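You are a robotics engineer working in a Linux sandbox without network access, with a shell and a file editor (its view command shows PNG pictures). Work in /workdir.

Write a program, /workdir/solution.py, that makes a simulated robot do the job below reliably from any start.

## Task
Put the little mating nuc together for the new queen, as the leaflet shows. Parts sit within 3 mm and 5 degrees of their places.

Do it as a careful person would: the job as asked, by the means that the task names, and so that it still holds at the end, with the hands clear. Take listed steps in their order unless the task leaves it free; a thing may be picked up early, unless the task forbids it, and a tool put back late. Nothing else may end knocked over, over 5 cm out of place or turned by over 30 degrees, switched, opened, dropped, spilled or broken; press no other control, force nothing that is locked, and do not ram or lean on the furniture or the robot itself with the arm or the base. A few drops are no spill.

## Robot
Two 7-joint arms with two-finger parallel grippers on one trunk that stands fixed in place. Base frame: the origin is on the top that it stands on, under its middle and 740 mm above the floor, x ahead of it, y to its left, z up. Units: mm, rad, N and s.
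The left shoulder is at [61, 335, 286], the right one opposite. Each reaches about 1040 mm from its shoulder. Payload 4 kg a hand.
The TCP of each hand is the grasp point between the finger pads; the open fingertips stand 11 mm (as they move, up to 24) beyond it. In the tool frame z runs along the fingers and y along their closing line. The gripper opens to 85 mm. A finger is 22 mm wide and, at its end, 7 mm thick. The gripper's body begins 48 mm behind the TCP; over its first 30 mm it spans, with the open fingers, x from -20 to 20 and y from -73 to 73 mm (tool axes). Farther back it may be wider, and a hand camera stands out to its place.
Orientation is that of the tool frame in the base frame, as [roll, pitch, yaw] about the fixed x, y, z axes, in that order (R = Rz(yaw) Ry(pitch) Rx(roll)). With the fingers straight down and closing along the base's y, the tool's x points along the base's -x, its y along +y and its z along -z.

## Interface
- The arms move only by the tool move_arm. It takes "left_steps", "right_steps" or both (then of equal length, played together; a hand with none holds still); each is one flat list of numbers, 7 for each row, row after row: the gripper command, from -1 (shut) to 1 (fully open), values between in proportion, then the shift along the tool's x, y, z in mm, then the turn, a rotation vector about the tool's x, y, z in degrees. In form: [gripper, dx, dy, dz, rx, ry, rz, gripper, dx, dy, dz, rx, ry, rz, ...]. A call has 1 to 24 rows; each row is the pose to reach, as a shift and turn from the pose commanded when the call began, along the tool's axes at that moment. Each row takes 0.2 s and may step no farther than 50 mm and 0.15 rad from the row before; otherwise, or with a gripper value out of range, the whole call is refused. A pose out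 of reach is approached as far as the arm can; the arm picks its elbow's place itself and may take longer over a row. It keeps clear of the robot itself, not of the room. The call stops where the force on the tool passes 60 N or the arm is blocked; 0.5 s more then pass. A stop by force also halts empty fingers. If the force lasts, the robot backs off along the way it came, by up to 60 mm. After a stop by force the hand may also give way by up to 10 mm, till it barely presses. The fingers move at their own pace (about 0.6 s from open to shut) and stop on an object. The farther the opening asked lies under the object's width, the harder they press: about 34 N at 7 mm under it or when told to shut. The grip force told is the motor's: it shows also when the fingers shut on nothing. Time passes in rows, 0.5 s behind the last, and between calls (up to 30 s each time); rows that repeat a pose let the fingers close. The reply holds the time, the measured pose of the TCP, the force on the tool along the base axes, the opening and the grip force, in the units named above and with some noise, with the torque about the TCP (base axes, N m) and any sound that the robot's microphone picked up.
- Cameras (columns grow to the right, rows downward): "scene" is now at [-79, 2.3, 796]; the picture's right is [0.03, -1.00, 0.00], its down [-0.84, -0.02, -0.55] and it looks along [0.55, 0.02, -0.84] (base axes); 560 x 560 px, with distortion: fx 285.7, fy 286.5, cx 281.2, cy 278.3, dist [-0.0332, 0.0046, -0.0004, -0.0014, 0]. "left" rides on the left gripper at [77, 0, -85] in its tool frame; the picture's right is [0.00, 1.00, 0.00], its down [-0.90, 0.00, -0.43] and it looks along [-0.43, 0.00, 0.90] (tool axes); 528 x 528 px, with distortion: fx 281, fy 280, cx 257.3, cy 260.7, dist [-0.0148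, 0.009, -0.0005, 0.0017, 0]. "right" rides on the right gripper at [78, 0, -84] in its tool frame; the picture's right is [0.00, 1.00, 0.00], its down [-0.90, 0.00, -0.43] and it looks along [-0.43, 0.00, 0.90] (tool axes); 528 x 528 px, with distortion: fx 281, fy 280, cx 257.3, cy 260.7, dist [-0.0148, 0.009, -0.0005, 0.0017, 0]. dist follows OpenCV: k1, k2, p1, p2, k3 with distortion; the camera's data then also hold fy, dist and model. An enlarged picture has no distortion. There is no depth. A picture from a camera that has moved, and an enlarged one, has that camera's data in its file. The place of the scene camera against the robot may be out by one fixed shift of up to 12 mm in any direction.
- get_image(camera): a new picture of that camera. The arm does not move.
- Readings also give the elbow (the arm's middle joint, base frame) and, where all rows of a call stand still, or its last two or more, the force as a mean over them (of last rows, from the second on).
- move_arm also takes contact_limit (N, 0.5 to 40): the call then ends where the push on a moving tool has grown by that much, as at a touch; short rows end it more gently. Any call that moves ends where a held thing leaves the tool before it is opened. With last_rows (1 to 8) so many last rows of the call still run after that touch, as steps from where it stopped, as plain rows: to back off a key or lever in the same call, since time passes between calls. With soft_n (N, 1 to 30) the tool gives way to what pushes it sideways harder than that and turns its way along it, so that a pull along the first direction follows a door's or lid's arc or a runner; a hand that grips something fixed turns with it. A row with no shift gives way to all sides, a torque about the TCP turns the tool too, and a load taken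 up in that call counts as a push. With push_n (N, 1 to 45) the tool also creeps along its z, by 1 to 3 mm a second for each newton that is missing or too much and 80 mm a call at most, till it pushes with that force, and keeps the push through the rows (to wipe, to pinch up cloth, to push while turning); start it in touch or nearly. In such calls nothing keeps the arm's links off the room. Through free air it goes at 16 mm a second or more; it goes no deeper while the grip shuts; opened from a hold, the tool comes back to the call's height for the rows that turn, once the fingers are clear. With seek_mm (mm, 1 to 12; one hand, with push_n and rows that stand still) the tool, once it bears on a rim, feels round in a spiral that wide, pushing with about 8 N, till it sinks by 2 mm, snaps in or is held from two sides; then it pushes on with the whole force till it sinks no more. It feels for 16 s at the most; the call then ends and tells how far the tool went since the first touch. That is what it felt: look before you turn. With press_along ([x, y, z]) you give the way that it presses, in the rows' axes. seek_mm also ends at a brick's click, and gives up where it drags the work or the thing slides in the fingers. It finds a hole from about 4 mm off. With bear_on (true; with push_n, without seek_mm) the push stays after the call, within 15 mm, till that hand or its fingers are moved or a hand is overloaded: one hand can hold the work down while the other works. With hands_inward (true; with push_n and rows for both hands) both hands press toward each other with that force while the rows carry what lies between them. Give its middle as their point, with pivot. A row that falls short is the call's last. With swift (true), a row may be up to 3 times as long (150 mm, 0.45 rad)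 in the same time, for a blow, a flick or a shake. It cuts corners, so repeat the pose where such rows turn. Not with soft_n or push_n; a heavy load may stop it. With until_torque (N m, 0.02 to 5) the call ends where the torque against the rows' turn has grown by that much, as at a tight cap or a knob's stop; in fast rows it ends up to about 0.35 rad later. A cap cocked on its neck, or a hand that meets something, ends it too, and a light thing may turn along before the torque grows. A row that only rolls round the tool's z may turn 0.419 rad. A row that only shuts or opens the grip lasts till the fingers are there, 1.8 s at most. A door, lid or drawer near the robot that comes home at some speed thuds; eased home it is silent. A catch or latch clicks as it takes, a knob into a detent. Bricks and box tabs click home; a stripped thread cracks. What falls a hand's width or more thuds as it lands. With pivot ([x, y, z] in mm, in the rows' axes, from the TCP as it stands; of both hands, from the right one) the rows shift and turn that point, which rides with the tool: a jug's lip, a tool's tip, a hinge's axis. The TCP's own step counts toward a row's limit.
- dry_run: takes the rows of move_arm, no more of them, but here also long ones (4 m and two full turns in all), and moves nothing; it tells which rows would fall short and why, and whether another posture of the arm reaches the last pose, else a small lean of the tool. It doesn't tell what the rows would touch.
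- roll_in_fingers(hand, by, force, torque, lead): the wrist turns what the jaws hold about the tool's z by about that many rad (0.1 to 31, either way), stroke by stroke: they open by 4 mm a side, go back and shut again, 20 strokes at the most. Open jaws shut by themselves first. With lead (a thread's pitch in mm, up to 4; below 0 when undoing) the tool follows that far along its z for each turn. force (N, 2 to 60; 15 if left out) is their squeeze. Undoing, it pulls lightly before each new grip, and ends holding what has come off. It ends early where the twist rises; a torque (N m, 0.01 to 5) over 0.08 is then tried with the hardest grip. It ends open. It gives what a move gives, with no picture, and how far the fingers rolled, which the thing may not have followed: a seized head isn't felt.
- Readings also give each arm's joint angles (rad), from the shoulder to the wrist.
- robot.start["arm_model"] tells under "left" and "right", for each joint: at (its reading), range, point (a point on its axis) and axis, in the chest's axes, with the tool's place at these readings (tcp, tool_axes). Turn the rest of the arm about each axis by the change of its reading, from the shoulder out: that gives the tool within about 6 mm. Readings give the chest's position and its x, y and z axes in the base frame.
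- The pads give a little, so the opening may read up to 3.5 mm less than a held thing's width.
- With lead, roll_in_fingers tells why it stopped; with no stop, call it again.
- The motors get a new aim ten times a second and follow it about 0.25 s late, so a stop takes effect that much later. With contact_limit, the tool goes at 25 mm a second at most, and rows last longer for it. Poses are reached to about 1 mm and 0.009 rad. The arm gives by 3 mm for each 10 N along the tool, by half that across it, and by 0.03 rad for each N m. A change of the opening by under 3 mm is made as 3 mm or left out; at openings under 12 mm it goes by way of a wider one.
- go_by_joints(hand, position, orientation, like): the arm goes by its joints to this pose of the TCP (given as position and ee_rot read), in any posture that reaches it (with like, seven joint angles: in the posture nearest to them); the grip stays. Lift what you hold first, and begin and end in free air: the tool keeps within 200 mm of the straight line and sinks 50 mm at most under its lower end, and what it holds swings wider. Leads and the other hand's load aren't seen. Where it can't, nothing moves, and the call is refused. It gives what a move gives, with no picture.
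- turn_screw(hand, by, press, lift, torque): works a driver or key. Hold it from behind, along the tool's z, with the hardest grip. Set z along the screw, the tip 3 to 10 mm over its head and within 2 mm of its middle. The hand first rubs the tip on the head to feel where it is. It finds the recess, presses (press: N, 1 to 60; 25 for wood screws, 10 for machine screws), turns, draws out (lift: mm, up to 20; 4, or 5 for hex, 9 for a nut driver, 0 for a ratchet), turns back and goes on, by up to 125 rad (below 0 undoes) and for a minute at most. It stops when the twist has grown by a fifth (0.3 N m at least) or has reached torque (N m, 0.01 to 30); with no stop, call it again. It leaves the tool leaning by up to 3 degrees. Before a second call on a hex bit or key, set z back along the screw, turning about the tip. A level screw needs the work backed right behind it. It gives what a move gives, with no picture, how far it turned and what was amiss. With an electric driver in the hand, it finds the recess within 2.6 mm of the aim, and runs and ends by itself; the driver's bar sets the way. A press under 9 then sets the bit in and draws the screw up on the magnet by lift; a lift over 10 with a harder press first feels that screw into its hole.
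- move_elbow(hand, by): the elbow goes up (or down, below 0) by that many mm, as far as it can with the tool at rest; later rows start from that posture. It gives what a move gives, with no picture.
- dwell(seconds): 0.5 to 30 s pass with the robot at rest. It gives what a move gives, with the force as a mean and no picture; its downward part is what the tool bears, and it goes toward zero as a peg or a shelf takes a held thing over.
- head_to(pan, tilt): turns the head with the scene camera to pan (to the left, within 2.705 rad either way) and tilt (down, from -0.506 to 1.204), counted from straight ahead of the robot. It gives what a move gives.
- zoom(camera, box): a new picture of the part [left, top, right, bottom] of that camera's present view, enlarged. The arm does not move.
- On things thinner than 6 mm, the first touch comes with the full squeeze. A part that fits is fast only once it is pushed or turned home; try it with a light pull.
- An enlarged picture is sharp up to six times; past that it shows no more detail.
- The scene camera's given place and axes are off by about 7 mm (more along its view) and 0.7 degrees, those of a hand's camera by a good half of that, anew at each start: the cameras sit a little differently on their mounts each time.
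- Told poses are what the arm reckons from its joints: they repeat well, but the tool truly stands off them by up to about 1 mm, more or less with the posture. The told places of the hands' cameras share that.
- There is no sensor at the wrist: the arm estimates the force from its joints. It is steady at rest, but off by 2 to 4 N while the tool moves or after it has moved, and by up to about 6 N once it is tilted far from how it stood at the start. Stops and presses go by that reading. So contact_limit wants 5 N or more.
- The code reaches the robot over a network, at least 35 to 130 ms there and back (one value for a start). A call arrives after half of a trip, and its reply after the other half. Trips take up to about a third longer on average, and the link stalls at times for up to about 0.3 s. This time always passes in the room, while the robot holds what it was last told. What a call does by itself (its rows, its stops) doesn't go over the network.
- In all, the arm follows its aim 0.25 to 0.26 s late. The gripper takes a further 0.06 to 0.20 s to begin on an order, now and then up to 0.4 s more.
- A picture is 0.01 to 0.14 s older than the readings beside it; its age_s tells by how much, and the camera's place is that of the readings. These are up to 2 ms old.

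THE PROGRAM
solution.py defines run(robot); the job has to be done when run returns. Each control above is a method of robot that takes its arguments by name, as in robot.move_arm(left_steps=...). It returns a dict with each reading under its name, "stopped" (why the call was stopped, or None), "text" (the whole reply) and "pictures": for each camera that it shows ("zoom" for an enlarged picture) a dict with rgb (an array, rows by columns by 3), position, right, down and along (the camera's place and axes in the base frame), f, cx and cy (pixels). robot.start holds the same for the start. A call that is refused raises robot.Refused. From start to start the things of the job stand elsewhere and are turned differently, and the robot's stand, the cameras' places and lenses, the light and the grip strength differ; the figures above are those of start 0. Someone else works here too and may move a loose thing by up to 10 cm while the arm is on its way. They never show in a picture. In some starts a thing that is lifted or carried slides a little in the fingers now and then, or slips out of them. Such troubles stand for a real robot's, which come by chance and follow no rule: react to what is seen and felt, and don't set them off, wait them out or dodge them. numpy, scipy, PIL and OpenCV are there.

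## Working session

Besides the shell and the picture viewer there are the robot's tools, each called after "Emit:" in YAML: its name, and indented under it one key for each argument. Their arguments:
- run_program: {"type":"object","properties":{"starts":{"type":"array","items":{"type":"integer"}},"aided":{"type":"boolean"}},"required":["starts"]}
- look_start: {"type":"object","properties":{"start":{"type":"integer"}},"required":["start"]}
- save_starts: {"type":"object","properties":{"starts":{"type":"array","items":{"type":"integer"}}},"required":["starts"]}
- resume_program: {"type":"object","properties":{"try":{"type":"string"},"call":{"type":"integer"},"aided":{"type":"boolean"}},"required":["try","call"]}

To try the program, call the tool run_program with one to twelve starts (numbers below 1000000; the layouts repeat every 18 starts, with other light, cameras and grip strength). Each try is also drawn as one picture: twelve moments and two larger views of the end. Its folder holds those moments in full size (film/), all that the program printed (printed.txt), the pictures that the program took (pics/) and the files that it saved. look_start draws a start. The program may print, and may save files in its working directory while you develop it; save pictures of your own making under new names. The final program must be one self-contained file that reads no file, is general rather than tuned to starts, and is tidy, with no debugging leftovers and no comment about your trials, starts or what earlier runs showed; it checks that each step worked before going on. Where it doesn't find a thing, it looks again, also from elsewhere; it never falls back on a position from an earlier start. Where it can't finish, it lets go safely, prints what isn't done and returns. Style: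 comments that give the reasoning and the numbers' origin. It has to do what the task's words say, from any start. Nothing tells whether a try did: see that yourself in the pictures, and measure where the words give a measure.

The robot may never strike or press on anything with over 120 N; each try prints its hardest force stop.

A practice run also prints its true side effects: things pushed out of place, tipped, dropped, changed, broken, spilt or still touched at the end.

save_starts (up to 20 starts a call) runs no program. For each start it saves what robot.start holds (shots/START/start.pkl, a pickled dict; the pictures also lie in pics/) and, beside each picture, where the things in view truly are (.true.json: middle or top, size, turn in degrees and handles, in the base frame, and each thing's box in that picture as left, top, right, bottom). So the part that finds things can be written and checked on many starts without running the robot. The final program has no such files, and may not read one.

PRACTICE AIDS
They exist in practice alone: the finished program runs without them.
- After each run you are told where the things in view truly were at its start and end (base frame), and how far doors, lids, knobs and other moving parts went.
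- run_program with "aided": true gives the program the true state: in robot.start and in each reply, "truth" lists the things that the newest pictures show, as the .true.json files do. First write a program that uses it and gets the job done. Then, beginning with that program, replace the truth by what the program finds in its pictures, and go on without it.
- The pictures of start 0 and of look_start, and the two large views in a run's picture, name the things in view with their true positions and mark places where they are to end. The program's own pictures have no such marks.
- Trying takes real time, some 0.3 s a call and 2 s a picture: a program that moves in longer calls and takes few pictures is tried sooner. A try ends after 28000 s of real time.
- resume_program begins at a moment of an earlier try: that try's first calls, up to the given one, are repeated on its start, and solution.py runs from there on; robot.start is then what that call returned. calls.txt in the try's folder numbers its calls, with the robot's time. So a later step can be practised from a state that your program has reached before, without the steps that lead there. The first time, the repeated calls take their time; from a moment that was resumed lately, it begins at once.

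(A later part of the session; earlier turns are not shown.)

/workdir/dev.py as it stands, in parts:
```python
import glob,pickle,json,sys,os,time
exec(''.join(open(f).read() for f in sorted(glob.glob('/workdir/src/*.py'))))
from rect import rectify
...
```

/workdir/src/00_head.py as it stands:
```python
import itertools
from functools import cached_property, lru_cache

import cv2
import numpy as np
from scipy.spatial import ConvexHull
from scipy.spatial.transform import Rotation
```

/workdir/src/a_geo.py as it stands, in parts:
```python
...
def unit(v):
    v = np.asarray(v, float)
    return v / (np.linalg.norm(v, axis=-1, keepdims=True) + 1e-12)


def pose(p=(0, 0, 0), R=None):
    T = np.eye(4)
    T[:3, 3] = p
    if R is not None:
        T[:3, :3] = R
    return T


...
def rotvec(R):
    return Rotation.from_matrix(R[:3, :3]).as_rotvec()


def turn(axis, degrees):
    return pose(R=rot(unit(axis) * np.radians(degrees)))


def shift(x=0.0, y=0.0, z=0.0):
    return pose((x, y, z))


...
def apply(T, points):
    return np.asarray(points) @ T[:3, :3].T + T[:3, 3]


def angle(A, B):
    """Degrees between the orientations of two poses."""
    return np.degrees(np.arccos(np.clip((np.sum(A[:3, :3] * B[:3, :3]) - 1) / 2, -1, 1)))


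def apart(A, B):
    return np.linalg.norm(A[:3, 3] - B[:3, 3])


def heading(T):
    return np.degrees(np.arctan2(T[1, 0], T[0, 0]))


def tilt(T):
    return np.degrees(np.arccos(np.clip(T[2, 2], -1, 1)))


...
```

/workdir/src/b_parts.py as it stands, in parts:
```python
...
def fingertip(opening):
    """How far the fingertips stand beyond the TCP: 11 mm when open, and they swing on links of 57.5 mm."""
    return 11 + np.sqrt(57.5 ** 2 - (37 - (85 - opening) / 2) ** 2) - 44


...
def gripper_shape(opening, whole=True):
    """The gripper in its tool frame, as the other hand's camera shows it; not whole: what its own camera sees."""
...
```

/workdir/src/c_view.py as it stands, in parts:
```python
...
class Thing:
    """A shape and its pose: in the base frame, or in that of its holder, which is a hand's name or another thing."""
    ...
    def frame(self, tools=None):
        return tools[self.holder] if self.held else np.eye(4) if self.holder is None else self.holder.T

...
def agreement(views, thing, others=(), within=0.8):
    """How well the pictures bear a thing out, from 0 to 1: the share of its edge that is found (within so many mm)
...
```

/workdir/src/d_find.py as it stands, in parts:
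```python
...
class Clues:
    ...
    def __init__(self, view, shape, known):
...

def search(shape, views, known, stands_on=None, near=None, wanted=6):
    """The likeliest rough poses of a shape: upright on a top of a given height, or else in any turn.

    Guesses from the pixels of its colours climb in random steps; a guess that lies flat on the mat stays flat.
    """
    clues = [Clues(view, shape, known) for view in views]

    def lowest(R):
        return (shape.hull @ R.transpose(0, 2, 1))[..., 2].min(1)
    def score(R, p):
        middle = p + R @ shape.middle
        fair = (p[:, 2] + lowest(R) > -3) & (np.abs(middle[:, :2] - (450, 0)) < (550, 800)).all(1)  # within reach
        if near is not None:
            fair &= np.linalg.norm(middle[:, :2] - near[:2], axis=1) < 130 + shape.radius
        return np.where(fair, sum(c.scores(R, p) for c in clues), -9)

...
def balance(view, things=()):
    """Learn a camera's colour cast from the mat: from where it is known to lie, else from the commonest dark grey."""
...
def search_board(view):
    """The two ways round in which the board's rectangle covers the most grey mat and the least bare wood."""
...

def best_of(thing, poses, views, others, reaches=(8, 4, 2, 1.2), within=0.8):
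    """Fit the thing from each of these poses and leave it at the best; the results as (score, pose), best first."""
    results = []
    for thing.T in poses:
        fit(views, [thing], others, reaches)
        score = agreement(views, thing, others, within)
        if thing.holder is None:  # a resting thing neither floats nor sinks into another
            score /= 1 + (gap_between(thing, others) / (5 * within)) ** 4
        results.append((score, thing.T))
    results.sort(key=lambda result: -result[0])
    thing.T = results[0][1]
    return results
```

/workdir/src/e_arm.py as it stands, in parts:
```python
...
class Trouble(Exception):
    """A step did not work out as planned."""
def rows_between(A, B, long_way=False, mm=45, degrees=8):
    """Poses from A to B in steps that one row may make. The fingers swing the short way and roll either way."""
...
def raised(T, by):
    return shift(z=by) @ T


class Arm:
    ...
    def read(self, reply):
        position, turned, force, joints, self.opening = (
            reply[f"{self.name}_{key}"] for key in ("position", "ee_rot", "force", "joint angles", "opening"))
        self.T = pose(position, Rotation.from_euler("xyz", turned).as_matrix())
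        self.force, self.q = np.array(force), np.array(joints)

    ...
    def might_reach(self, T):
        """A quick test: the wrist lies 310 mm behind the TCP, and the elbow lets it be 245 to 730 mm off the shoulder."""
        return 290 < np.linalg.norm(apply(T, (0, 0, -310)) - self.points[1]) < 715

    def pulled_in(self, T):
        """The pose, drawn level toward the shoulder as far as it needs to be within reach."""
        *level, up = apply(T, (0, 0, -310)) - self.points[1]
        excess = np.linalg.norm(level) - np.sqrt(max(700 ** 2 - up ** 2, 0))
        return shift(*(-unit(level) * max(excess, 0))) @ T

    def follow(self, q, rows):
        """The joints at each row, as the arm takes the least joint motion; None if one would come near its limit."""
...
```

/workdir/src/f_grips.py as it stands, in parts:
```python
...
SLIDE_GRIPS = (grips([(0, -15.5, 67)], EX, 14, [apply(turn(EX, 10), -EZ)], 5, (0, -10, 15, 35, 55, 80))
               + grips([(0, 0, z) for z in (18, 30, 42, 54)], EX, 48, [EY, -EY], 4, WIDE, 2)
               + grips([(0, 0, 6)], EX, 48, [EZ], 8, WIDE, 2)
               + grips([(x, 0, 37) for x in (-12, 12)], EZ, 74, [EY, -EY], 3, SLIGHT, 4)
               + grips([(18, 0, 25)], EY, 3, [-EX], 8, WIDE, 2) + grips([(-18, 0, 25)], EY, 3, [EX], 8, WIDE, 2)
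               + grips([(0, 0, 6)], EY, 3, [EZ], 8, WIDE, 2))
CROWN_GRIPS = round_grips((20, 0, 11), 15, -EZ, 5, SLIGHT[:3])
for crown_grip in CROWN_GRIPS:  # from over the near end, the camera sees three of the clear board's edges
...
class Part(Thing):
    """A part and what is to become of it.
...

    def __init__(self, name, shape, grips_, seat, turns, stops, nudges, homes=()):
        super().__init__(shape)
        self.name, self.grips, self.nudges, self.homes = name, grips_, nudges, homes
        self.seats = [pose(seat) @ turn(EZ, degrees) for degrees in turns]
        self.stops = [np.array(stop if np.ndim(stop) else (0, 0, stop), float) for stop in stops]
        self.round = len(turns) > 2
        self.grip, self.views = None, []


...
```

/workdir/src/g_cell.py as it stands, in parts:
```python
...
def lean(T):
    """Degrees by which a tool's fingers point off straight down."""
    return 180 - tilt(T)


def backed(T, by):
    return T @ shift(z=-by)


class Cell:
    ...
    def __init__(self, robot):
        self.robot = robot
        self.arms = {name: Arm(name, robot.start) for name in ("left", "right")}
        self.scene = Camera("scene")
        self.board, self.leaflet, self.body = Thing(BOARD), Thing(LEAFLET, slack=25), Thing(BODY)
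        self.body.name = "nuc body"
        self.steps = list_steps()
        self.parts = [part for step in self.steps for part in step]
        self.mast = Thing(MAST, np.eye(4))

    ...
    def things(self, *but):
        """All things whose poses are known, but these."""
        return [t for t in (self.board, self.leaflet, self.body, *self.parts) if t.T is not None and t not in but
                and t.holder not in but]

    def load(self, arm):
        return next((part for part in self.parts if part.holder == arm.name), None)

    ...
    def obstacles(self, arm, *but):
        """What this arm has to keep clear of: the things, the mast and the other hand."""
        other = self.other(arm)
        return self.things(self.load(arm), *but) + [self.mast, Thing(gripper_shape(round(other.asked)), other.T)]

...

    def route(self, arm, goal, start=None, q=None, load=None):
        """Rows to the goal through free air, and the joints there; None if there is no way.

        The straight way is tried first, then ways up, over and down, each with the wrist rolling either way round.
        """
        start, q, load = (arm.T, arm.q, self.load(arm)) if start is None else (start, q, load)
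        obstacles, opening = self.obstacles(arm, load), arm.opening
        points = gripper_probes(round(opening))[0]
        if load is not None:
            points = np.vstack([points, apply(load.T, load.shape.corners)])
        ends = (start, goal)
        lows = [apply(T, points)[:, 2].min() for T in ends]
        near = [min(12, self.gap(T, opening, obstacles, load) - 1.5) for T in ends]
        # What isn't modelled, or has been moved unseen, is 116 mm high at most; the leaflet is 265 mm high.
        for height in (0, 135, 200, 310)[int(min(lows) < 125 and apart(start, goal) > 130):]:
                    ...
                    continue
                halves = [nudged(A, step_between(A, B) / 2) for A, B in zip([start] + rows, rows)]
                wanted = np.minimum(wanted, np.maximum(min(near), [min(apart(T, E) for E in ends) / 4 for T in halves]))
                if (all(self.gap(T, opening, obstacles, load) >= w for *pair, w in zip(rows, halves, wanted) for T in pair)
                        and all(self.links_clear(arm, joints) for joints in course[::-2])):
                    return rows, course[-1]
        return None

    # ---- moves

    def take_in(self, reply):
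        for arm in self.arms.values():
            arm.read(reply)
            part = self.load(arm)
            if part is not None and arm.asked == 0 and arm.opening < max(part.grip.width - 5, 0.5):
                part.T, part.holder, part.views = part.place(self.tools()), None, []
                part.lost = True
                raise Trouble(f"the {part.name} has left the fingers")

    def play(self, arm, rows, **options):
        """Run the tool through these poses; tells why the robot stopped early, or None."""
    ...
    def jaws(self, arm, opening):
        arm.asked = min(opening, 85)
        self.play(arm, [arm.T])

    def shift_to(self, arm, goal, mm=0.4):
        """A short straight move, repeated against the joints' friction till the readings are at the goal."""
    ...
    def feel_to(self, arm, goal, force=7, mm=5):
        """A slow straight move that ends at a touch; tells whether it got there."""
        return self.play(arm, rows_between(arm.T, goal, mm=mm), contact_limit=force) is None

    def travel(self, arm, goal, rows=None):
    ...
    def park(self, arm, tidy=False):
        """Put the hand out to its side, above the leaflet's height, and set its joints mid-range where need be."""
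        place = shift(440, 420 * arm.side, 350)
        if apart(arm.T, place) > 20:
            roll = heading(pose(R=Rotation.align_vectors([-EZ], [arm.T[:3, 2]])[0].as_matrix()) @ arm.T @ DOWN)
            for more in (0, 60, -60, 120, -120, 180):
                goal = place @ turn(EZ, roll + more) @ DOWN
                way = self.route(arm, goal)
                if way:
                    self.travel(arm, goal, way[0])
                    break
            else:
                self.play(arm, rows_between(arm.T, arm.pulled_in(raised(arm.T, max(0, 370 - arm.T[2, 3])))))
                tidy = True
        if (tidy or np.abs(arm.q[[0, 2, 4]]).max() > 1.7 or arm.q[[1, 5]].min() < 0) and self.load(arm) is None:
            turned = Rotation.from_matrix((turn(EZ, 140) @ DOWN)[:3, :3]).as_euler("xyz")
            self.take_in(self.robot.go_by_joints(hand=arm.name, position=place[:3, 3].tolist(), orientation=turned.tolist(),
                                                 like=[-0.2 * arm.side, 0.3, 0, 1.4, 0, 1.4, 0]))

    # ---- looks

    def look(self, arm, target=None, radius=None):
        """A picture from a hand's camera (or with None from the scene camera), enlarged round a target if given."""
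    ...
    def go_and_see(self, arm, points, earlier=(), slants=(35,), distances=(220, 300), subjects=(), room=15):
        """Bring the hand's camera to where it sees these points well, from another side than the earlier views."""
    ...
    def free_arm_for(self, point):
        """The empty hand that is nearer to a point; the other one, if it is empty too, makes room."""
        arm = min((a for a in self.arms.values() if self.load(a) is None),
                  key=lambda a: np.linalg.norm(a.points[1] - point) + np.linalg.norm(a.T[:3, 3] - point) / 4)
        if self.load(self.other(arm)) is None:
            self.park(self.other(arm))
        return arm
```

```bash
cd /workdir && python - <<'E'
s=open('src/g_cell.py').read()
s=s.replace('''                part.T, part.holder, part.views = part.place(self.tools()), None, []
                part.lost = True
''','''                part.T, part.holder, part.last = None, None, arm.T[:3, 3]
''')
s=s.replace('''        """The empty hand that is nearer to a point; the other one, if it is empty too, makes room."""''','''        """The empty hand that is nearer to a point; the other one makes room."""''')
s=s.replace('''        if self.load(self.other(arm)) is None:
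            self.park(self.other(arm))
''','''        self.park(self.other(arm))
''')
s=s.replace('''        self.board, self.leaflet, self.body = Thing(BOARD), Thing(LEAFLET, slack=25), Thing(BODY)
        self.body.name = "nuc body"
''','''        self.board, self.leaflet, self.body = Thing(BOARD), Thing(LEAFLET, slack=25), Part("nuc body", BODY)
''')
open('src/g_cell.py','w').write(s)
s=open('src/f_grips.py').read()
s=s.replace("def __init__(self, name, shape, grips_, seat, turns, stops, nudges, homes=()):","def __init__(self, name, shape, grips_=(), seat=None, turns=(), stops=(), nudges=(), homes=()):")
s=s.replace('''        self.grip, self.views = None, []
''','''        self.grip = None  # by which it is held
        self.views = []  # close pictures of it where it lies now
        self.sure = False  # is its pose known well enough to reach for it?
        self.last = None  # where it was lost from sight
''')
s=s.replace('''CROWN_GRIPS = round''','''for slide_grip in SLIDE_GRIPS[:12]:  # from the knob's side, the camera sees the slide's foot and the channel
    slide_grip.cost += 3 * (slide_grip.T[1, 0] > 0 or slide_grip.T[2, 0] < -0.1)
CROWN_GRIPS = round''')
s=s.replace("(slide_grip.T[1, 0] > 0 or slide_grip.T[2, 0] < -0.1)","(slide_grip.T[0, 1] > 0)")
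open('src/f_grips.py','w').write(s)
s=open('src/d_find.py').read()
s=s.replace('''def best_of(thing, poses, views, others, reaches=(8, 4, 2, 1.2), within=0.8):
    """Fit the thing from each of these poses and leave it at the best; the results as (score, pose), best first."""
    results = []
    for thing.T in poses:
        fit(views, [thing], others, reaches)
        score = agreement(views, thing, others, within)
        if thing.holder is None:  # a resting thing neither floats nor sinks into another
''','''def standing(T, give=1.0):
    """A prior for fit: the thing stands level at this pose's height, give or take so many mm."""
    return shift(*T[:3, 3]) @ turn(EZ, heading(T)), [50, 50, give, 0.003, 0.003, 0.5]


def best_of(thing, poses, views, others, reaches=(8, 4, 2, 1.2), within=0.8, prior=None):
    """Fit the thing from each of these poses and leave it at the best; the results as (score, pose), best first."""
    results = []
    for thing.T in poses:
        fit(views, [thing], others, reaches, prior and {thing: prior(thing.T)})
        score = agreement(views, thing, others, within)
        if prior is None:  # a resting thing neither floats nor sinks into another
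''')
open('src/d_find.py','w').write(s)
E
cat > src/h_watch.py <<'E'
# ---------------------------------------------------------------- finding the things and keeping track of them

SEEN = 0.16  # agreement from which a close picture shows the thing; a wrong pose scores under 0.1


def middle_of(thing):
    return apply(thing.place(), thing.shape.middle)


def turned_over(shape, T):
    """The pose, and those that look much like it: half turns about the middle of the shape's main solid."""
    centre = pose(shape.middle if shape.solids[0].round or shape is FRAME else shape.solids[0].corners.mean(0))
    axes = (EZ,) if shape in (BODY, CROWN, ROOF, FEEDER) else (EX, EY, EZ)
    return [T] + [T @ centre @ turn(axis, 180) @ inv(centre) for axis in axes]


class Watch(Cell):
    def survey(self):
        """Find everything, and on the way learn how the cameras sit on their mounts."""
        for arm in self.arms.values():  # nothing is known yet: up first, then aside
            self.play(arm, rows_between(arm.T, arm.pulled_in(raised(arm.T, max(0, 350 - arm.T[2, 3])))))
        for arm in sorted(self.arms.values(), key=lambda a: -a.side * a.T[1, 3]):
            self.park(arm)
        board, body = self.board, self.body
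        wide = self.look(None)
        balance(wide)
        best_of(board, search_board(wide), [wide], [], (20, 10, 6), 4, standing)
        scene = self.look(None, board.T[:3, 3], 520)
        balance(scene, [board])
        self.leaflet.T = search(LEAFLET, [scene], [board], 0, board.T[:3, 3])[0]
        body.T = search(BODY, [scene], self.things(), MAT, board.T[:3, 3], 430)[0]

        # Each hand looks at its end of the board, then at the body from two sides, which tells its camera's offset.
        views = []
        ends = sorted(apply(board.T, [(-270, -10, 30), (270, -10, 30)]), key=lambda end: -end[1])
        for arm, end in zip(self.arms.values(), ends):
            self.park(self.other(arm))
            self.go_and_see(arm, end[None], slants=(10, 25), distances=(340, 300), room=30)
            views.append(self.look(arm))
            balance(views[-1], self.things())
            for count, distance in enumerate((320, 250)):
                self.go_and_see(arm, middle_of(body)[None], views[len(views) - count:], (30, 20), (distance, 320), [body], 30)
                views.append(self.look(arm))
        best_of(board, [board.T, board.T @ turn(EZ, 180)], views, [body], (25, 12, 6, 3), 2, standing)
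        poses = search(BODY, views, self.things(body), MAT, body.T[:3, 3], wanted=2)
        best_of(body, poses + turned_over(BODY, poses[0])[1:], views, self.things(), (12, 6, 3), 2, standing)
        priors = {board: standing(board.T @ shift(z=-board.T[2, 3]), 0.3),
                  body: standing(body.T @ shift(z=MAT - body.T[2, 3]), 0.3)}
        fit(views, [board, body], self.things(), (6, 4, 2.5, 1.5, 1.5), priors, [a.camera for a in self.arms.values()])
        fit([scene], [board, body], self.things(), (25, 15, 8, 4, 3), {t: (t.T, [1e-3] * 3 + [1e-5] * 3) for t in priors},
            [self.scene])
        body.sure = agreement(views, body, self.things(), 1.5) > SEEN
        views.append(scene)
        best_of(self.leaflet, search(LEAFLET, views, self.things(self.leaflet), 0, board.T[:3, 3], wanted=2), views,
                self.things(), (30, 15, 8), 5, standing)

        # Parts that stand in their racks come first, and large parts before small: what is known misleads no search.
        for part in self.parts:
            if part.homes and self.spot(part, views, in_rack=True)[0][0] < SEEN:
                part.T = None
        for part in sorted((p for p in self.parts if p.T is None), key=lambda p: -p.shape.radius):
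            if self.spot(part, views)[0][0] < SEEN / 2:
                part.T = None
        for part in self.parts:
            part.sure = part.T is not None and tilt(part.T) < 5

    def spot(self, part, views, near=None, in_rack=False):
        """Rough poses of a part from far pictures, as (score, pose), the best first."""
        others, poses = self.things(part), [self.board.T @ home for home in part.homes]
        if in_rack:
            return best_of(part, poses, views, others, (4, 2.5), 1.5, lambda T: (T, [2] * 3 + [0.03] * 3))
        if part is self.body:
            poses = search(BODY, views, others, MAT, near, wanted=3)
            return best_of(part, poses + turned_over(BODY, poses[0])[1:], views, self.things(), (12, 6, 3), 1.5,
                           lambda T: standing(T, 5))
        return best_of(part, poses + search(part.shape, views, others, near=near), views, others, (8, 4, 2.5), 1.5)

    def inspect(self, part):
        """Look at a resting part from near and from several sides; tells whether it is there."""
        middle, part.views = middle_of(part), []
        arm = self.free_arm_for(middle)
        points = apply(part.T, part.shape.hull * 0.9 + part.shape.middle * 0.1)
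        for slant in (30, 45, 45)[:2 + (part.shape in (RED, GREEN))]:  # a slide's knob may hide under it
            try:
                self.go_and_see(arm, points, part.views, (slant, 20), (240, 320), [part])
            except Trouble:
                if not part.views:
                    raise
            part.views.append(self.look(arm, middle, part.shape.radius + 35))
        if part is self.body:
            score = best_of(part, turned_over(BODY, part.T), part.views, self.things(), prior=lambda T: standing(T, 5))
        else:
            others = self.things(part)
            best_of(part, [part.T] + search(part.shape, part.views, others, near=middle, wanted=3), part.views, others)
            score = best_of(part, turned_over(part.shape, part.T), part.views, others, (5, 2.5, 1.2, 1))
        if part.round and tilt(part.T) > 8:  # of a round part's headings, take the one with a level x axis
            part.T = pose(part.T[:3, 3], np.c_[(x := unit(np.cross(EZ, part.T[:3, 2]))), np.cross(part.T[:3, 2], x), part.T[:3, 2]])
        part.sure = score[0][0] > SEEN
        return part.sure

    def find(self, part):
        """Make sure of a resting part's pose: look where it should be, then around there, then everywhere."""
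        if part.T is not None:
            if part.sure:
                return
            part.last = middle_of(part)
            if self.inspect(part):
                return
        places = list(apply(self.board.T, [(x, y, 20) for x in (-300, 0, 300) for y in (-110, 110)]))
        for near, spots in ((part.last, [part.last] * 2), (None, places)):
            if spots[0] is None:
                continue
            if part is not self.body:
                part.T = None
            views = []
            for spot in sorted(spots, key=lambda p: p[1]):
                arm = self.free_arm_for(spot)
                try:
                    self.go_and_see(arm, np.array([(*spot[:2], 40)]), views[-1:], (20, 10, 35), (330, 380), [part], 30)
                except Trouble:
                    continue
                views.append(self.look(arm))
            if near is None:
                self.park(arm)
                views.append(self.look(None, self.board.T[:3, 3], 620))
            for score, part.T in self.spot(part, views, near)[:2] if views else ():
                if score > SEEN / 4 and self.inspect(part):
                    return
        if part is not self.body:
            part.T = None
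        raise Trouble(f"the {part.name} is nowhere to be seen")

    def track(self, part, views):
        """Bring a part's pose up to date with the last of these pictures; tells whether that one shows it."""
        start, others = part.T, self.things()
        if part.held:
            # Flat pads square and centre what they hold: it can only slide between them and turn about the closing line.
            nominal = inv(part.grip.T)
            slid = start @ inv(nominal)
            expected = pose(slid[:3, 3] * (1, 0, 1), rot(rotvec(slid) * EY)) @ nominal
            own = views[-1].camera.name == part.holder
            prior = expected, [3, 1 if own else 3, 3, 0.008, 0.05, 0.03 if part.shape is CROWN else 0.008]
        else:
            prior = standing(start, 2) if part is self.body else (start, [3, 3, 2, 0.02, 0.02, 0.1])

        def attempt(T, reaches, slack):
            part.T = T
            fit(views, [part], others, reaches, {part: (T if slack > 2 else prior[0], np.multiply(prior[1], (slack, 1, slack, 1, slack, 1)) if part.held else prior[1])})
            return agreement(views[-1:], part, others), part.T

        results = [attempt(start, (2.5, 1.5, 1), 1), attempt(start, (10, 5, 2.5, 1.5, 1), 2)]
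        if part.held and max(score for score, _ in results) < 1.5 * SEEN:
            pinch = shift(z=fingertip(part.grip.width) - 5)
            results += [attempt(pinch @ shift(z=dz) @ turn(EY, a) @ inv(pinch) @ start, (8, 4, 2, 1), 3)
                        for a in (0, 12, -12, 25, -25, 45, -45) for dz in (0, 6)]
        best = max(results[1:], key=lambda result: result[0])
        score, part.T = best if best[0] > 1.15 * results[0][0] else results[0]
        if score < SEEN / 2:
            part.T = start
        return score > SEEN / 2


E
cat > src/i_job.py <<'E'
# ---------------------------------------------------------------- the job

STEEPEST = 52  # degrees of lean; with more, the gripper's body comes down to the things around
HOVER = 55  # mm back from a grip, where the hand stops for a last look
RELEASE = 5  # mm by which the jaws open to let go in the nuc; there is no room for more beside the end frames


def displacement(shape, A, B):
    """How far any corner of a shape is apart between two poses."""
    return np.linalg.norm(apply(A, shape.hull) - apply(B, shape.hull), axis=1).max()


class Job(Watch):
    restless = 0  # failed tries at the present part; each makes the next choice of grip more random

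    # ---- planning

    def at_stop(self, seat, stop, held):
        """The tool's pose for a part (held: its pose in the tool frame) at an offset from its seat."""
        return self.body.T @ pose(stop) @ seat @ inv(held)

    def strain(self, arm, tool):
        """The cost of a tool pose: for its lean, and for being near the ends of the arm's reach."""
        if lean(tool) > STEEPEST or not (arm.might_reach(tool) and arm.might_reach(backed(tool, HOVER))):
            return np.inf
        span = np.linalg.norm(apply(tool, (0, 0, -310)) - arm.points[1])
        return lean(tool) / 40 + max(span - 640, 360 - span, 0) / 40

    def room(self, part, T, tool, width, more):
        """The gap around a gripper that comes up to a part at T, opened by so much more than its width, and shuts."""
        others = self.things(part) + [self.mast]
        itself = [Thing(part.shape, T, slack=-more / 2)]
        return min(self.gap(tool, width, others), *(self.gap(backed(tool, by), min(width + more, 85), others) for by in (0, 12, 30, HOVER)),
                   *(9 * self.gap(backed(tool, by), width + 4, itself[:0] + [Thing(part.shape, T)]) - 3 for by in (0, 12)))

    def room_at_seat(self, part, seat, held, width):
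        tool = self.at_stop(seat, (0, 0, 0), held)
        others = self.things(part) + [self.mast]
        above = self.gap(self.at_stop(seat, part.stops[1], held), width, [t for t in others if t is not self.body and t.holder is not self.body],
                         Thing(part.shape, held))
        return min(above, *(self.gap(backed(tool, by), width + RELEASE, others) for by in (0, 15, HOVER)))

    def way_in(self, arm, part, seat, held, start, q):
        """Rows that carry a part to its first stop, if the arm can also go on from there to the seat."""
        poses = [self.at_stop(seat, stop, held) for stop in (part.stops[0], (0, 0, 0))]
        way = self.route(arm, poses[0], start, q, Thing(part.shape, held), part)
        if way and arm.follow(way[1], rows_between(*poses) + rows_between(poses[1], backed(poses[1], HOVER))):
            return way[0]
        return None

    def lifted(self, part, tool, grip):
        """Straight up from a grip till the part is clear of its rack or whatever it lies among."""
        for by in range(25, 140, 15):
            if self.gap(raised(tool, by), grip.width, self.things(part), Thing(part.shape, inv(grip.T))) > 8:
                break
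        return raised(tool, by)

    def side_by_side(self, giver, giver_width, taker):
        """The gap between two grippers on one part while one comes and the other goes; poses in the part's frame."""
        up = shift(z=1000)
        return min(self.gap(up @ backed(a, by), min(wide + 12, 85), [Thing(gripper_shape(round(narrow)), up @ b)])
                   for a, wide, b, narrow in ((taker.T, taker.width, giver, giver_width), (giver, giver_width, taker.T, taker.width))
                   for by in (0, 25))

    def last_grips(self, arm, part):
        """The grips with which this arm could put the part in, as (cost, grip, seat), the cheapest first."""
        options = [(grip.cost + self.strain(arm, self.body.T @ seat @ grip.T), grip, seat)
                   for grip in part.grips for seat in part.seats]
        return sorted((o for o in options if o[0] < np.inf), key=lambda o: o[0])

    def plan_pick(self, part):
        """The hand, the grip and the opening to take a part up with: for putting it in, or else for handing it over."""
        least = 1.2 - 0.5 * self.restless

        @lru_cache(None)
        def pick_cost(grip):
            gaps = {more: self.room(part, part.T, part.T @ grip.T, grip.width, more) for more in (16, 8)}
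            return min((max(6 - gap, 0) / 2 + (more < 16) if gap > least else np.inf, more) for more, gap in gaps.items())

        @lru_cache(None)
        def seat_cost(grip, number):
            gap = self.room_at_seat(part, part.seats[number], inv(grip.T), grip.width)
            return max(2 - gap, 0) if gap > -0.5 else np.inf

        def takeover_cost(arm, grip):
            for cost, last, seat in self.last_grips(self.other(arm), part)[:12]:
                number = next(i for i, s in enumerate(part.seats) if s is seat)
                if seat_cost(last, number) < np.inf and (gap := self.side_by_side(grip.T, grip.width, last)) > 5:
                    return cost + max(20 - gap, 0) / 8
            return np.inf

        options = []
        for arm, grip in itertools.product(self.arms.values(), part.grips):
            tool = part.T @ grip.T
            cost = grip.cost + self.strain(arm, tool) + apart(arm.T, tool) / 1000 + angle(arm.T, tool) / 400
            cost += 1.5 * self.restless * RANDOM.random()
            options.append((cost + 6, arm, grip, None))
            for number, seat in enumerate(part.seats):
                there = self.body.T @ seat @ grip.T
                options.append((cost + self.strain(arm, there) + angle(tool, there) / 400, arm, grip, number))
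        # Best first: the costly checks are made only for an option that is still the cheapest without them.
        queue = [(cost, i, False) for i, (cost, *_) in enumerate(options) if cost < np.inf]
        heapq.heapify(queue)
        while queue:
            cost, i, checked = heapq.heappop(queue)
            _, arm, grip, number = options[i]
            extra, more = pick_cost(grip)
            if not checked:
                if extra < np.inf:
                    extra += takeover_cost(arm, grip) if number is None else seat_cost(grip, number)
                if extra < np.inf:
                    heapq.heappush(queue, (cost + extra, i, True))
                continue
            with self.imagined(self.other(arm), *self.other(arm).parked):
                tool = part.T @ grip.T
                hover, up = backed(tool, HOVER), self.lifted(part, tool, grip)
                way = self.route(arm, hover, opening=min(grip.width + more, 85))
                course = way and arm.follow(way[1], rows_between(hover, tool) + rows_between(tool, up))
                if course and (number is None or self.way_in(arm, part, part.seats[number], inv(grip.T), up, course[-1])):
                    return arm, grip, grip.width + more
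        part.sure = False
        raise Trouble(f"there is no way to take the {part.name} and put it in")

    def plan_entry(self, arm, part):
        """The seat for the part as this hand holds it and the rows to its first stop, or None."""
        tools = [self.at_stop(seat, (0, 0, 0), part.T) for seat in part.seats]
        costs = [self.strain(arm, tool) + angle(arm.T, tool) / 400 + self.restless * RANDOM.random() for tool in tools]
        for i in np.argsort(costs):
            if costs[i] < np.inf and self.room_at_seat(part, part.seats[i], part.T, part.grip.width) > -1.5:
                rows = self.way_in(arm, part, part.seats[i], part.T, arm.T, arm.q)
                if rows:
                    return part.seats[i], rows
        return None

    def plan_meeting(self, giver, part):
        """The other hand's grip, and the giver's rows to a pose in the air where the hands lean toward each other."""
        taker, options, tried = self.other(giver), [], []
        for cost, grip, seat in self.last_grips(taker, part):
            if len(tried) > 5 or grip in tried or self.room_at_seat(part, seat, inv(grip.T), grip.width) < -0.5:
                continue
            gap = self.side_by_side(inv(part.T), part.grip.width, grip)
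            if gap < 3:
                continue
            tried.append(grip)
            second = part.T @ grip.T
            across, down = unit(EZ - second[:3, 2]), unit(EZ + second[:3, 2] + 1e-3 * EX)
            R = Rotation.align_vectors([-giver.side * EY, -EZ], [across, down], [10, 1])[0].as_matrix()
            for place, yaw, pitch in itertools.product(((470, 0, 290), (560, 0, 250), (420, 0, 380)), (0, 25, -25),
                                                       (0, 25, -25, 50, -50, 90, -90, 135, -135, 180)):
                T = pose(place) @ turn(EZ, yaw) @ turn(EY, pitch) @ pose(R=R) @ pose(-second[:3, 3] / 2)
                steepest = max(lean(T), lean(T @ second))
                if steepest < 110 and giver.might_reach(T) and taker.might_reach(T @ second):
                    options.append((cost + max(20 - gap, 0) / 8 + steepest / 30 + abs(yaw) / 60 + angle(giver.T, T) / 300
                                    + abs(place[0] - 470) / 200 + self.restless * RANDOM.random(), grip, T))
        for _, grip, T in sorted(options, key=lambda option: option[0])[:80]:
            way = self.route(giver, T)
            if way and giver.follow(way[1], rows_between(T, backed(T, 70))):
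                with self.imagined(giver, T, way[1]):
                    tool = T @ part.T @ grip.T
                    second = self.route(taker, backed(tool, HOVER), opening=grip.width + 12)
                    if second and taker.follow(second[1], rows_between(backed(tool, HOVER), tool)):
                        return grip, way[0]
        return None

    # ---- doing

    def close_on(self, arm, part, grip, tool):
        """Feel the way from the last look to the grip and shut the jaws; they must stop at the part's width."""
        hover, opening = backed(tool, HOVER), arm.asked
        self.shift_to(arm, hover, 1.5)
        self.shift_to(arm, backed(tool, 22), 0.6)
        if self.feel_to(arm, tool):
            self.shift_to(arm, tool, 0.8)
            self.jaws(arm, 0)
            if max(grip.width - 4, 0.8) < arm.opening < grip.width + 2.5:
                return
            self.jaws(arm, opening)
        self.play(arm, rows_between(arm.T, hover, mm=20))
        raise Trouble(f"the {arm.name} hand got no proper grip on the {part.name}")

    def pick(self, part):
        arm, grip, opening = self.plan_pick(part)
        self.park(self.other(arm))
        arm.asked = min(opening, 85)
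        self.travel(arm, backed(part.T @ grip.T, HOVER))
        part.sure = False
        for _ in range(3):
            before = part.T
            view = self.look(arm, middle_of(part), part.shape.radius + 25)
            if not self.track(part, part.views + [view]):
                raise Trouble(f"the {part.name} is not where it was")
            if displacement(part.shape, before, part.T) < 5:
                break
            part.views = []
            self.travel(arm, backed(part.T @ grip.T, HOVER))
        tool = part.T @ grip.T
        if self.room(part, part.T, tool, grip.width, opening - grip.width) < -0.5 * self.restless:
            raise Trouble(f"there is no room for the fingers at the {part.name}")
        self.close_on(arm, part, grip, tool)
        up = self.lifted(part, arm.T, grip)
        part.T, part.holder, part.grip, part.views = inv(grip.T), arm.name, grip, []
        if not self.feel_to(arm, raised(arm.T, 15), force=18):
            self.let_go(arm, part, opening)
            raise Trouble(f"the {part.name} is caught on something")
        self.travel(arm, up, rows_between(arm.T, up, mm=25))
        self.track(part, [self.look(arm)])

    def let_go(self, arm, part, opening):
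        part.T, part.holder, part.sure = part.place(self.tools()), None, False
        self.jaws(arm, opening)
        self.play(arm, rows_between(arm.T, backed(arm.T, 14), mm=14) + rows_between(backed(arm.T, 14), backed(arm.T, HOVER), mm=25))

    def hand_over(self, giver, part):
        """Pass the part to the other hand in the air, into a grip by which it can be put in."""
        taker = self.other(giver)
        self.park(taker)
        plan = self.plan_meeting(giver, part)
        if plan is None:
            self.set_down(giver, part)
            raise Trouble(f"the {part.name} can't be put in as it was held")
        grip, rows = plan
        self.travel(giver, rows[-1], rows)
        taker.asked = min(grip.width + 12, 85)
        self.travel(taker, backed(part.place(self.tools()) @ grip.T, HOVER))
        if not self.track(part, [self.look(taker, apply(part.place(self.tools()), part.shape.middle), part.shape.radius + 25)]):
            self.park(taker)
            self.set_down(giver, part)
            raise Trouble(f"the {part.name} is not held as was thought")
        self.close_on(taker, part, grip, part.place(self.tools()) @ grip.T)
        opening = part.grip.width + 12
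        part.T, part.holder, part.grip = inv(grip.T), taker.name, grip
        self.jaws(giver, opening)
        self.play(giver, rows_between(giver.T, backed(giver.T, 70), mm=20))
        self.park(giver)
        self.track(part, [self.look(taker)])

    def set_down(self, arm, part):
        """Lay a part on a free spot of the board, in the way that keeps the hand most upright."""
        others, held = self.obstacles(arm), part.T
        rests = sorted(part.shape.rests, key=lambda R: lean(pose(R=R) @ inv(held)))[:2]
        spots = apply(self.board.T, [(x, y, MAT) for x in range(-380, 381, 40) for y in range(-120, 121, 40)])
        for R, spot in itertools.product(rests, sorted(spots, key=lambda p: np.linalg.norm(p - arm.T[:3, 3]))):
            for yaw in range(0, 360, 60):
                T = turn(EZ, yaw) @ pose(R=R)
                corners = apply(T, part.shape.hull)
                tool = pose(spot - (*corners[:, :2].mean(0), corners[:, 2].min())) @ T @ inv(held)
                if arm.might_reach(tool) and self.gap(raised(tool, 12), part.grip.width + 12, others, part) > 10:
                    way = self.route(arm, raised(tool, 12))
                    if way:
                        self.travel(arm, raised(tool, 12), way[0])
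                        self.feel_to(arm, raised(tool, -1), mm=2)
                        return self.let_go(arm, part, part.grip.width + 12)

    def onlooker(self, arm, part, seat):
        """The other hand, brought to where it sees the part going in; None if it can't get there."""
        other = self.other(arm)
        points = apply(self.body.T @ seat, part.shape.hull)
        try:
            self.go_and_see(other, points, (), (65, 55, 75), (300, 360), [part, self.body], 35)
        except Trouble:
            return None
        return other

    def sight(self, eye, part, near=None):
        """Measure the body and the held part in the same pictures, so that the camera's own errors cancel."""
        views = [self.look(eye)] if near is None else [self.look(eye, near, 70), self.look(eye)]
        self.track(part, views)
        self.body.sure = self.track(self.body, views)
        if not self.body.sure:
            raise Trouble("the nuc body is not where it was")

    def misfit(self, part):
        """How far a part is from its seat, where 1 is the task's 3 mm or 5 degrees."""
        T = inv(self.body.T) @ part.place(self.tools())
        return min(max(np.linalg.norm(apply(T, part.shape.middle) - apply(seat, part.shape.middle)) / 3,
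                       (tilt(T) if part.round else angle(T, seat)) / 5) for seat in part.seats)

    def try_entry(self, arm, eye, part, seat, nudge):
        """Lower the part from stop to stop, setting it right at each; tells whether it got home."""
        def tool(stop):
            return self.at_stop(seat, stop + nudge, part.T)

        for number, stop in enumerate(part.stops[1:]):
            goal = tool(stop)
            if not self.feel_to(arm, goal, mm=3 if number else 5) or arm.T[2, 3] > goal[2, 3] + 1.5:
                return False
            self.sight(eye, part, None if number else apply(self.body.T @ seat, part.shape.middle))
            if number and displacement(part.shape, arm.T @ part.T, tool(stop) @ part.T) > 2.5:
                return False  # a corner is caught, and the part turns in the fingers
            self.shift_to(arm, tool(stop))
        last = arm.T[2, 3] - tool(np.zeros(3))[2, 3]
        if self.feel_to(arm, raised(arm.T, 3 - last), force=8, mm=3 if last < 30 else 5):
            self.feel_to(arm, raised(arm.T, -4), force=8, mm=1.5)
        self.sight(eye, part)
        return self.misfit(part) < 0.75

    def insert(self, arm, part, seat, rows):
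        self.travel(arm, rows[-1], rows)
        eye = arm
        nudges = [0 * EX] * 2 + [size * sign * way for size in (0.7, 1.4) for way in part.nudges for sign in (1, -1)]
        for number, nudge in enumerate(nudges):
            if part.shape is ROOF and eye is arm:  # the roof hides the body from the hand that holds it
                eye = self.onlooker(arm, part, seat) or arm
            stop = part.stops[1] + (0, 0, 6) if number else part.stops[0]
            for _ in range(3):
                try:
                    self.sight(eye, part)
                except Trouble:
                    self.play(arm, rows_between(arm.T, raised(arm.T, part.stops[0][2] * (number > 0)), mm=15))
                    raise
                goal = self.at_stop(seat, stop, part.T)
                far = displacement(part.shape, arm.T @ part.T, goal @ part.T) > 5
                self.shift_to(arm, goal, 1)
                if not far:
                    break
            if self.try_entry(arm, eye, part, seat, nudge):
                self.let_go(arm, part, part.grip.width + RELEASE)
                view = self.look(eye)
                if not (self.track(self.body, [view]) and self.track(part, [view]) and self.misfit(part) < 0.8):
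                    raise Trouble(f"the {part.name} may not sit right")
                return
            rise = self.at_stop(seat, part.stops[1] + (0, 0, 6), part.T)[2, 3] - arm.T[2, 3]
            self.play(arm, rows_between(arm.T, raised(arm.T, max(rise, 3)), mm=10))
        self.play(arm, rows_between(arm.T, raised(arm.T, part.stops[0][2] - part.stops[1][2]), mm=15))
        raise Trouble(f"the {part.name} does not go in")

    def install(self, part):
        self.find(self.body)
        if not part.held:
            self.find(part)
            if self.misfit(part) < 3 and part.views:
                self.track(self.body, part.views)
            if self.misfit(part) < 0.85:
                return
            self.pick(part)
        self.park(self.other(self.arms[part.holder]))
        plan = self.plan_entry(self.arms[part.holder], part)
        if plan is None:
            self.hand_over(self.arms[part.holder], part)
            plan = self.plan_entry(self.arms[part.holder], part)
        if plan is None:
            raise Trouble(f"there is no way to the {part.name}'s place")
        self.insert(self.arms[part.holder], part, *plan)

    def work_through(self, step):
        """Put in the parts of one step; one that can't be taken now waits for the others. Returns those left."""
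        left, failures = list(step), {part: 0 for part in step}
        while left and failures[left[0]] < 7:
            part = left[0]
            self.restless = max(failures[part] - 1, 0)
            try:
                self.install(part)
            except (Trouble, self.robot.Refused) as trouble:
                print(f"Trying again: {trouble}")
                failures[part] += 1
                if not part.held:
                    left.append(left.pop(0))
                continue
            part.T, part.holder = inv(self.body.T) @ part.T, self.body
            left.remove(part)
            print(f"The {part.name} is in.")
        return left

    def clear_away(self):
        """Lay down what is still held and take both hands away."""
        for arm in self.arms.values():
            for action in (lambda: self.load(arm) and self.set_down(arm, self.load(arm)), lambda: self.park(arm)):
                try:
                    action()
                except (Trouble, self.robot.Refused) as trouble:
                    print(f"While clearing away: {trouble}")


def run(robot):
    job = Job(robot)
    try:
        job.survey()
        for step in job.steps:
            if job.work_through(step):
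                break
    except (Trouble, robot.Refused) as trouble:
        print(f"Stopped: {trouble}")
    job.clear_away()
    missing = [part.name for part in job.parts if part.holder is not job.body]
    print("Not done: " + ", ".join(missing) if missing else "The nuc is put together.")
E
python - <<'E'
import os; os.chdir('/workdir')
s=open('src/00_head.py').read()
s=s.replace("import itertools\n","import heapq\nimport itertools\nfrom contextlib import contextmanager\n"); open('src/00_head.py','w').write(s)
s=open('src/g_cell.py').read()
s=s.replace("def route(self, arm, goal, start=None, q=None, load=None):","def route(self, arm, goal, start=None, q=None, load=None, but=None, opening=None):")
s=s.replace("obstacles, opening = self.obstacles(arm, load), arm.opening","obstacles, opening = self.obstacles(arm, but), opening or (but.shape and 20 if but else max(arm.asked, arm.opening if arm.asked == 0 else 0))")
s=s.replace("opening or (but.shape and 20 if but else max(arm.asked, arm.opening if arm.asked == 0 else 0))","min(opening or arm.asked or arm.opening, 85)")
s=s.replace('''        return [t for t in (self.board, self.leaflet, self.body, *self.parts) if t.T is not None and t not in but
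                and t.holder not in but]''','''        return [t for t in (self.board, self.leaflet, self.body, *self.parts)
                if t.T is not None and t not in but and not (self.body in but and t.holder is self.body)]''')
s=s.replace("Thing(gripper_shape(round(other.asked)), other.T)]","Thing(gripper_shape(round(other.opening)), other.T)]")
s=s.replace('''    # ---- moves
''','''    @contextmanager
    def imagined(self, arm, T, q):
        """For planning: as if the arm stood so."""
        real = arm.T, arm.q
        arm.T, arm.q = T, q
        try:
            yield
        finally:
            arm.T, arm.q = real

    # ---- moves
''')
s=s.replace('''like=[-0.2 * arm.side, 0.3, 0, 1.4, 0, 1.4, 0]))
''','''like=[-0.2 * arm.side, 0.3, 0, 1.4, 0, 1.4, 0]))
        arm.parked = arm.T, arm.q
''')
open('src/g_cell.py','w').write(s)
s=open('src/i_job.py').read()
s=s.replace("way = self.route(arm, poses[0], start, q, Thing(part.shape, held), part)","way = self.route(arm, poses[0], start, q, Thing(part.shape, held), part, width)")
s=s.replace("def way_in(self, arm, part, seat, held, start, q):","def way_in(self, arm, part, seat, held, width, start, q):")
s=s.replace("inv(grip.T), up, course[-1]))","inv(grip.T), grip.width, up, course[-1]))").replace("part.seats[i], part.T, arm.T, arm.q)","part.seats[i], part.T, part.grip.width, arm.T, arm.q)")
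s=s.replace('''        itself = [Thing(part.shape, T, slack=-more / 2)]
''','').replace("itself[:0] + [Thing(part.shape, T)]","[Thing(part.shape, T)]")
open('src/i_job.py','w').write(s)
s=open('src/d_find.py').read()
s=s.replace("def search(shape, views, known, stands_on=None, near=None, wanted=6):","def search(shape, views, known, stands_on=None, near=None, around=130, wanted=6):").replace("< 130 + shape.radius","< around + shape.radius")
open('src/d_find.py','w').write(s)
E
```

```text
(no output)
```

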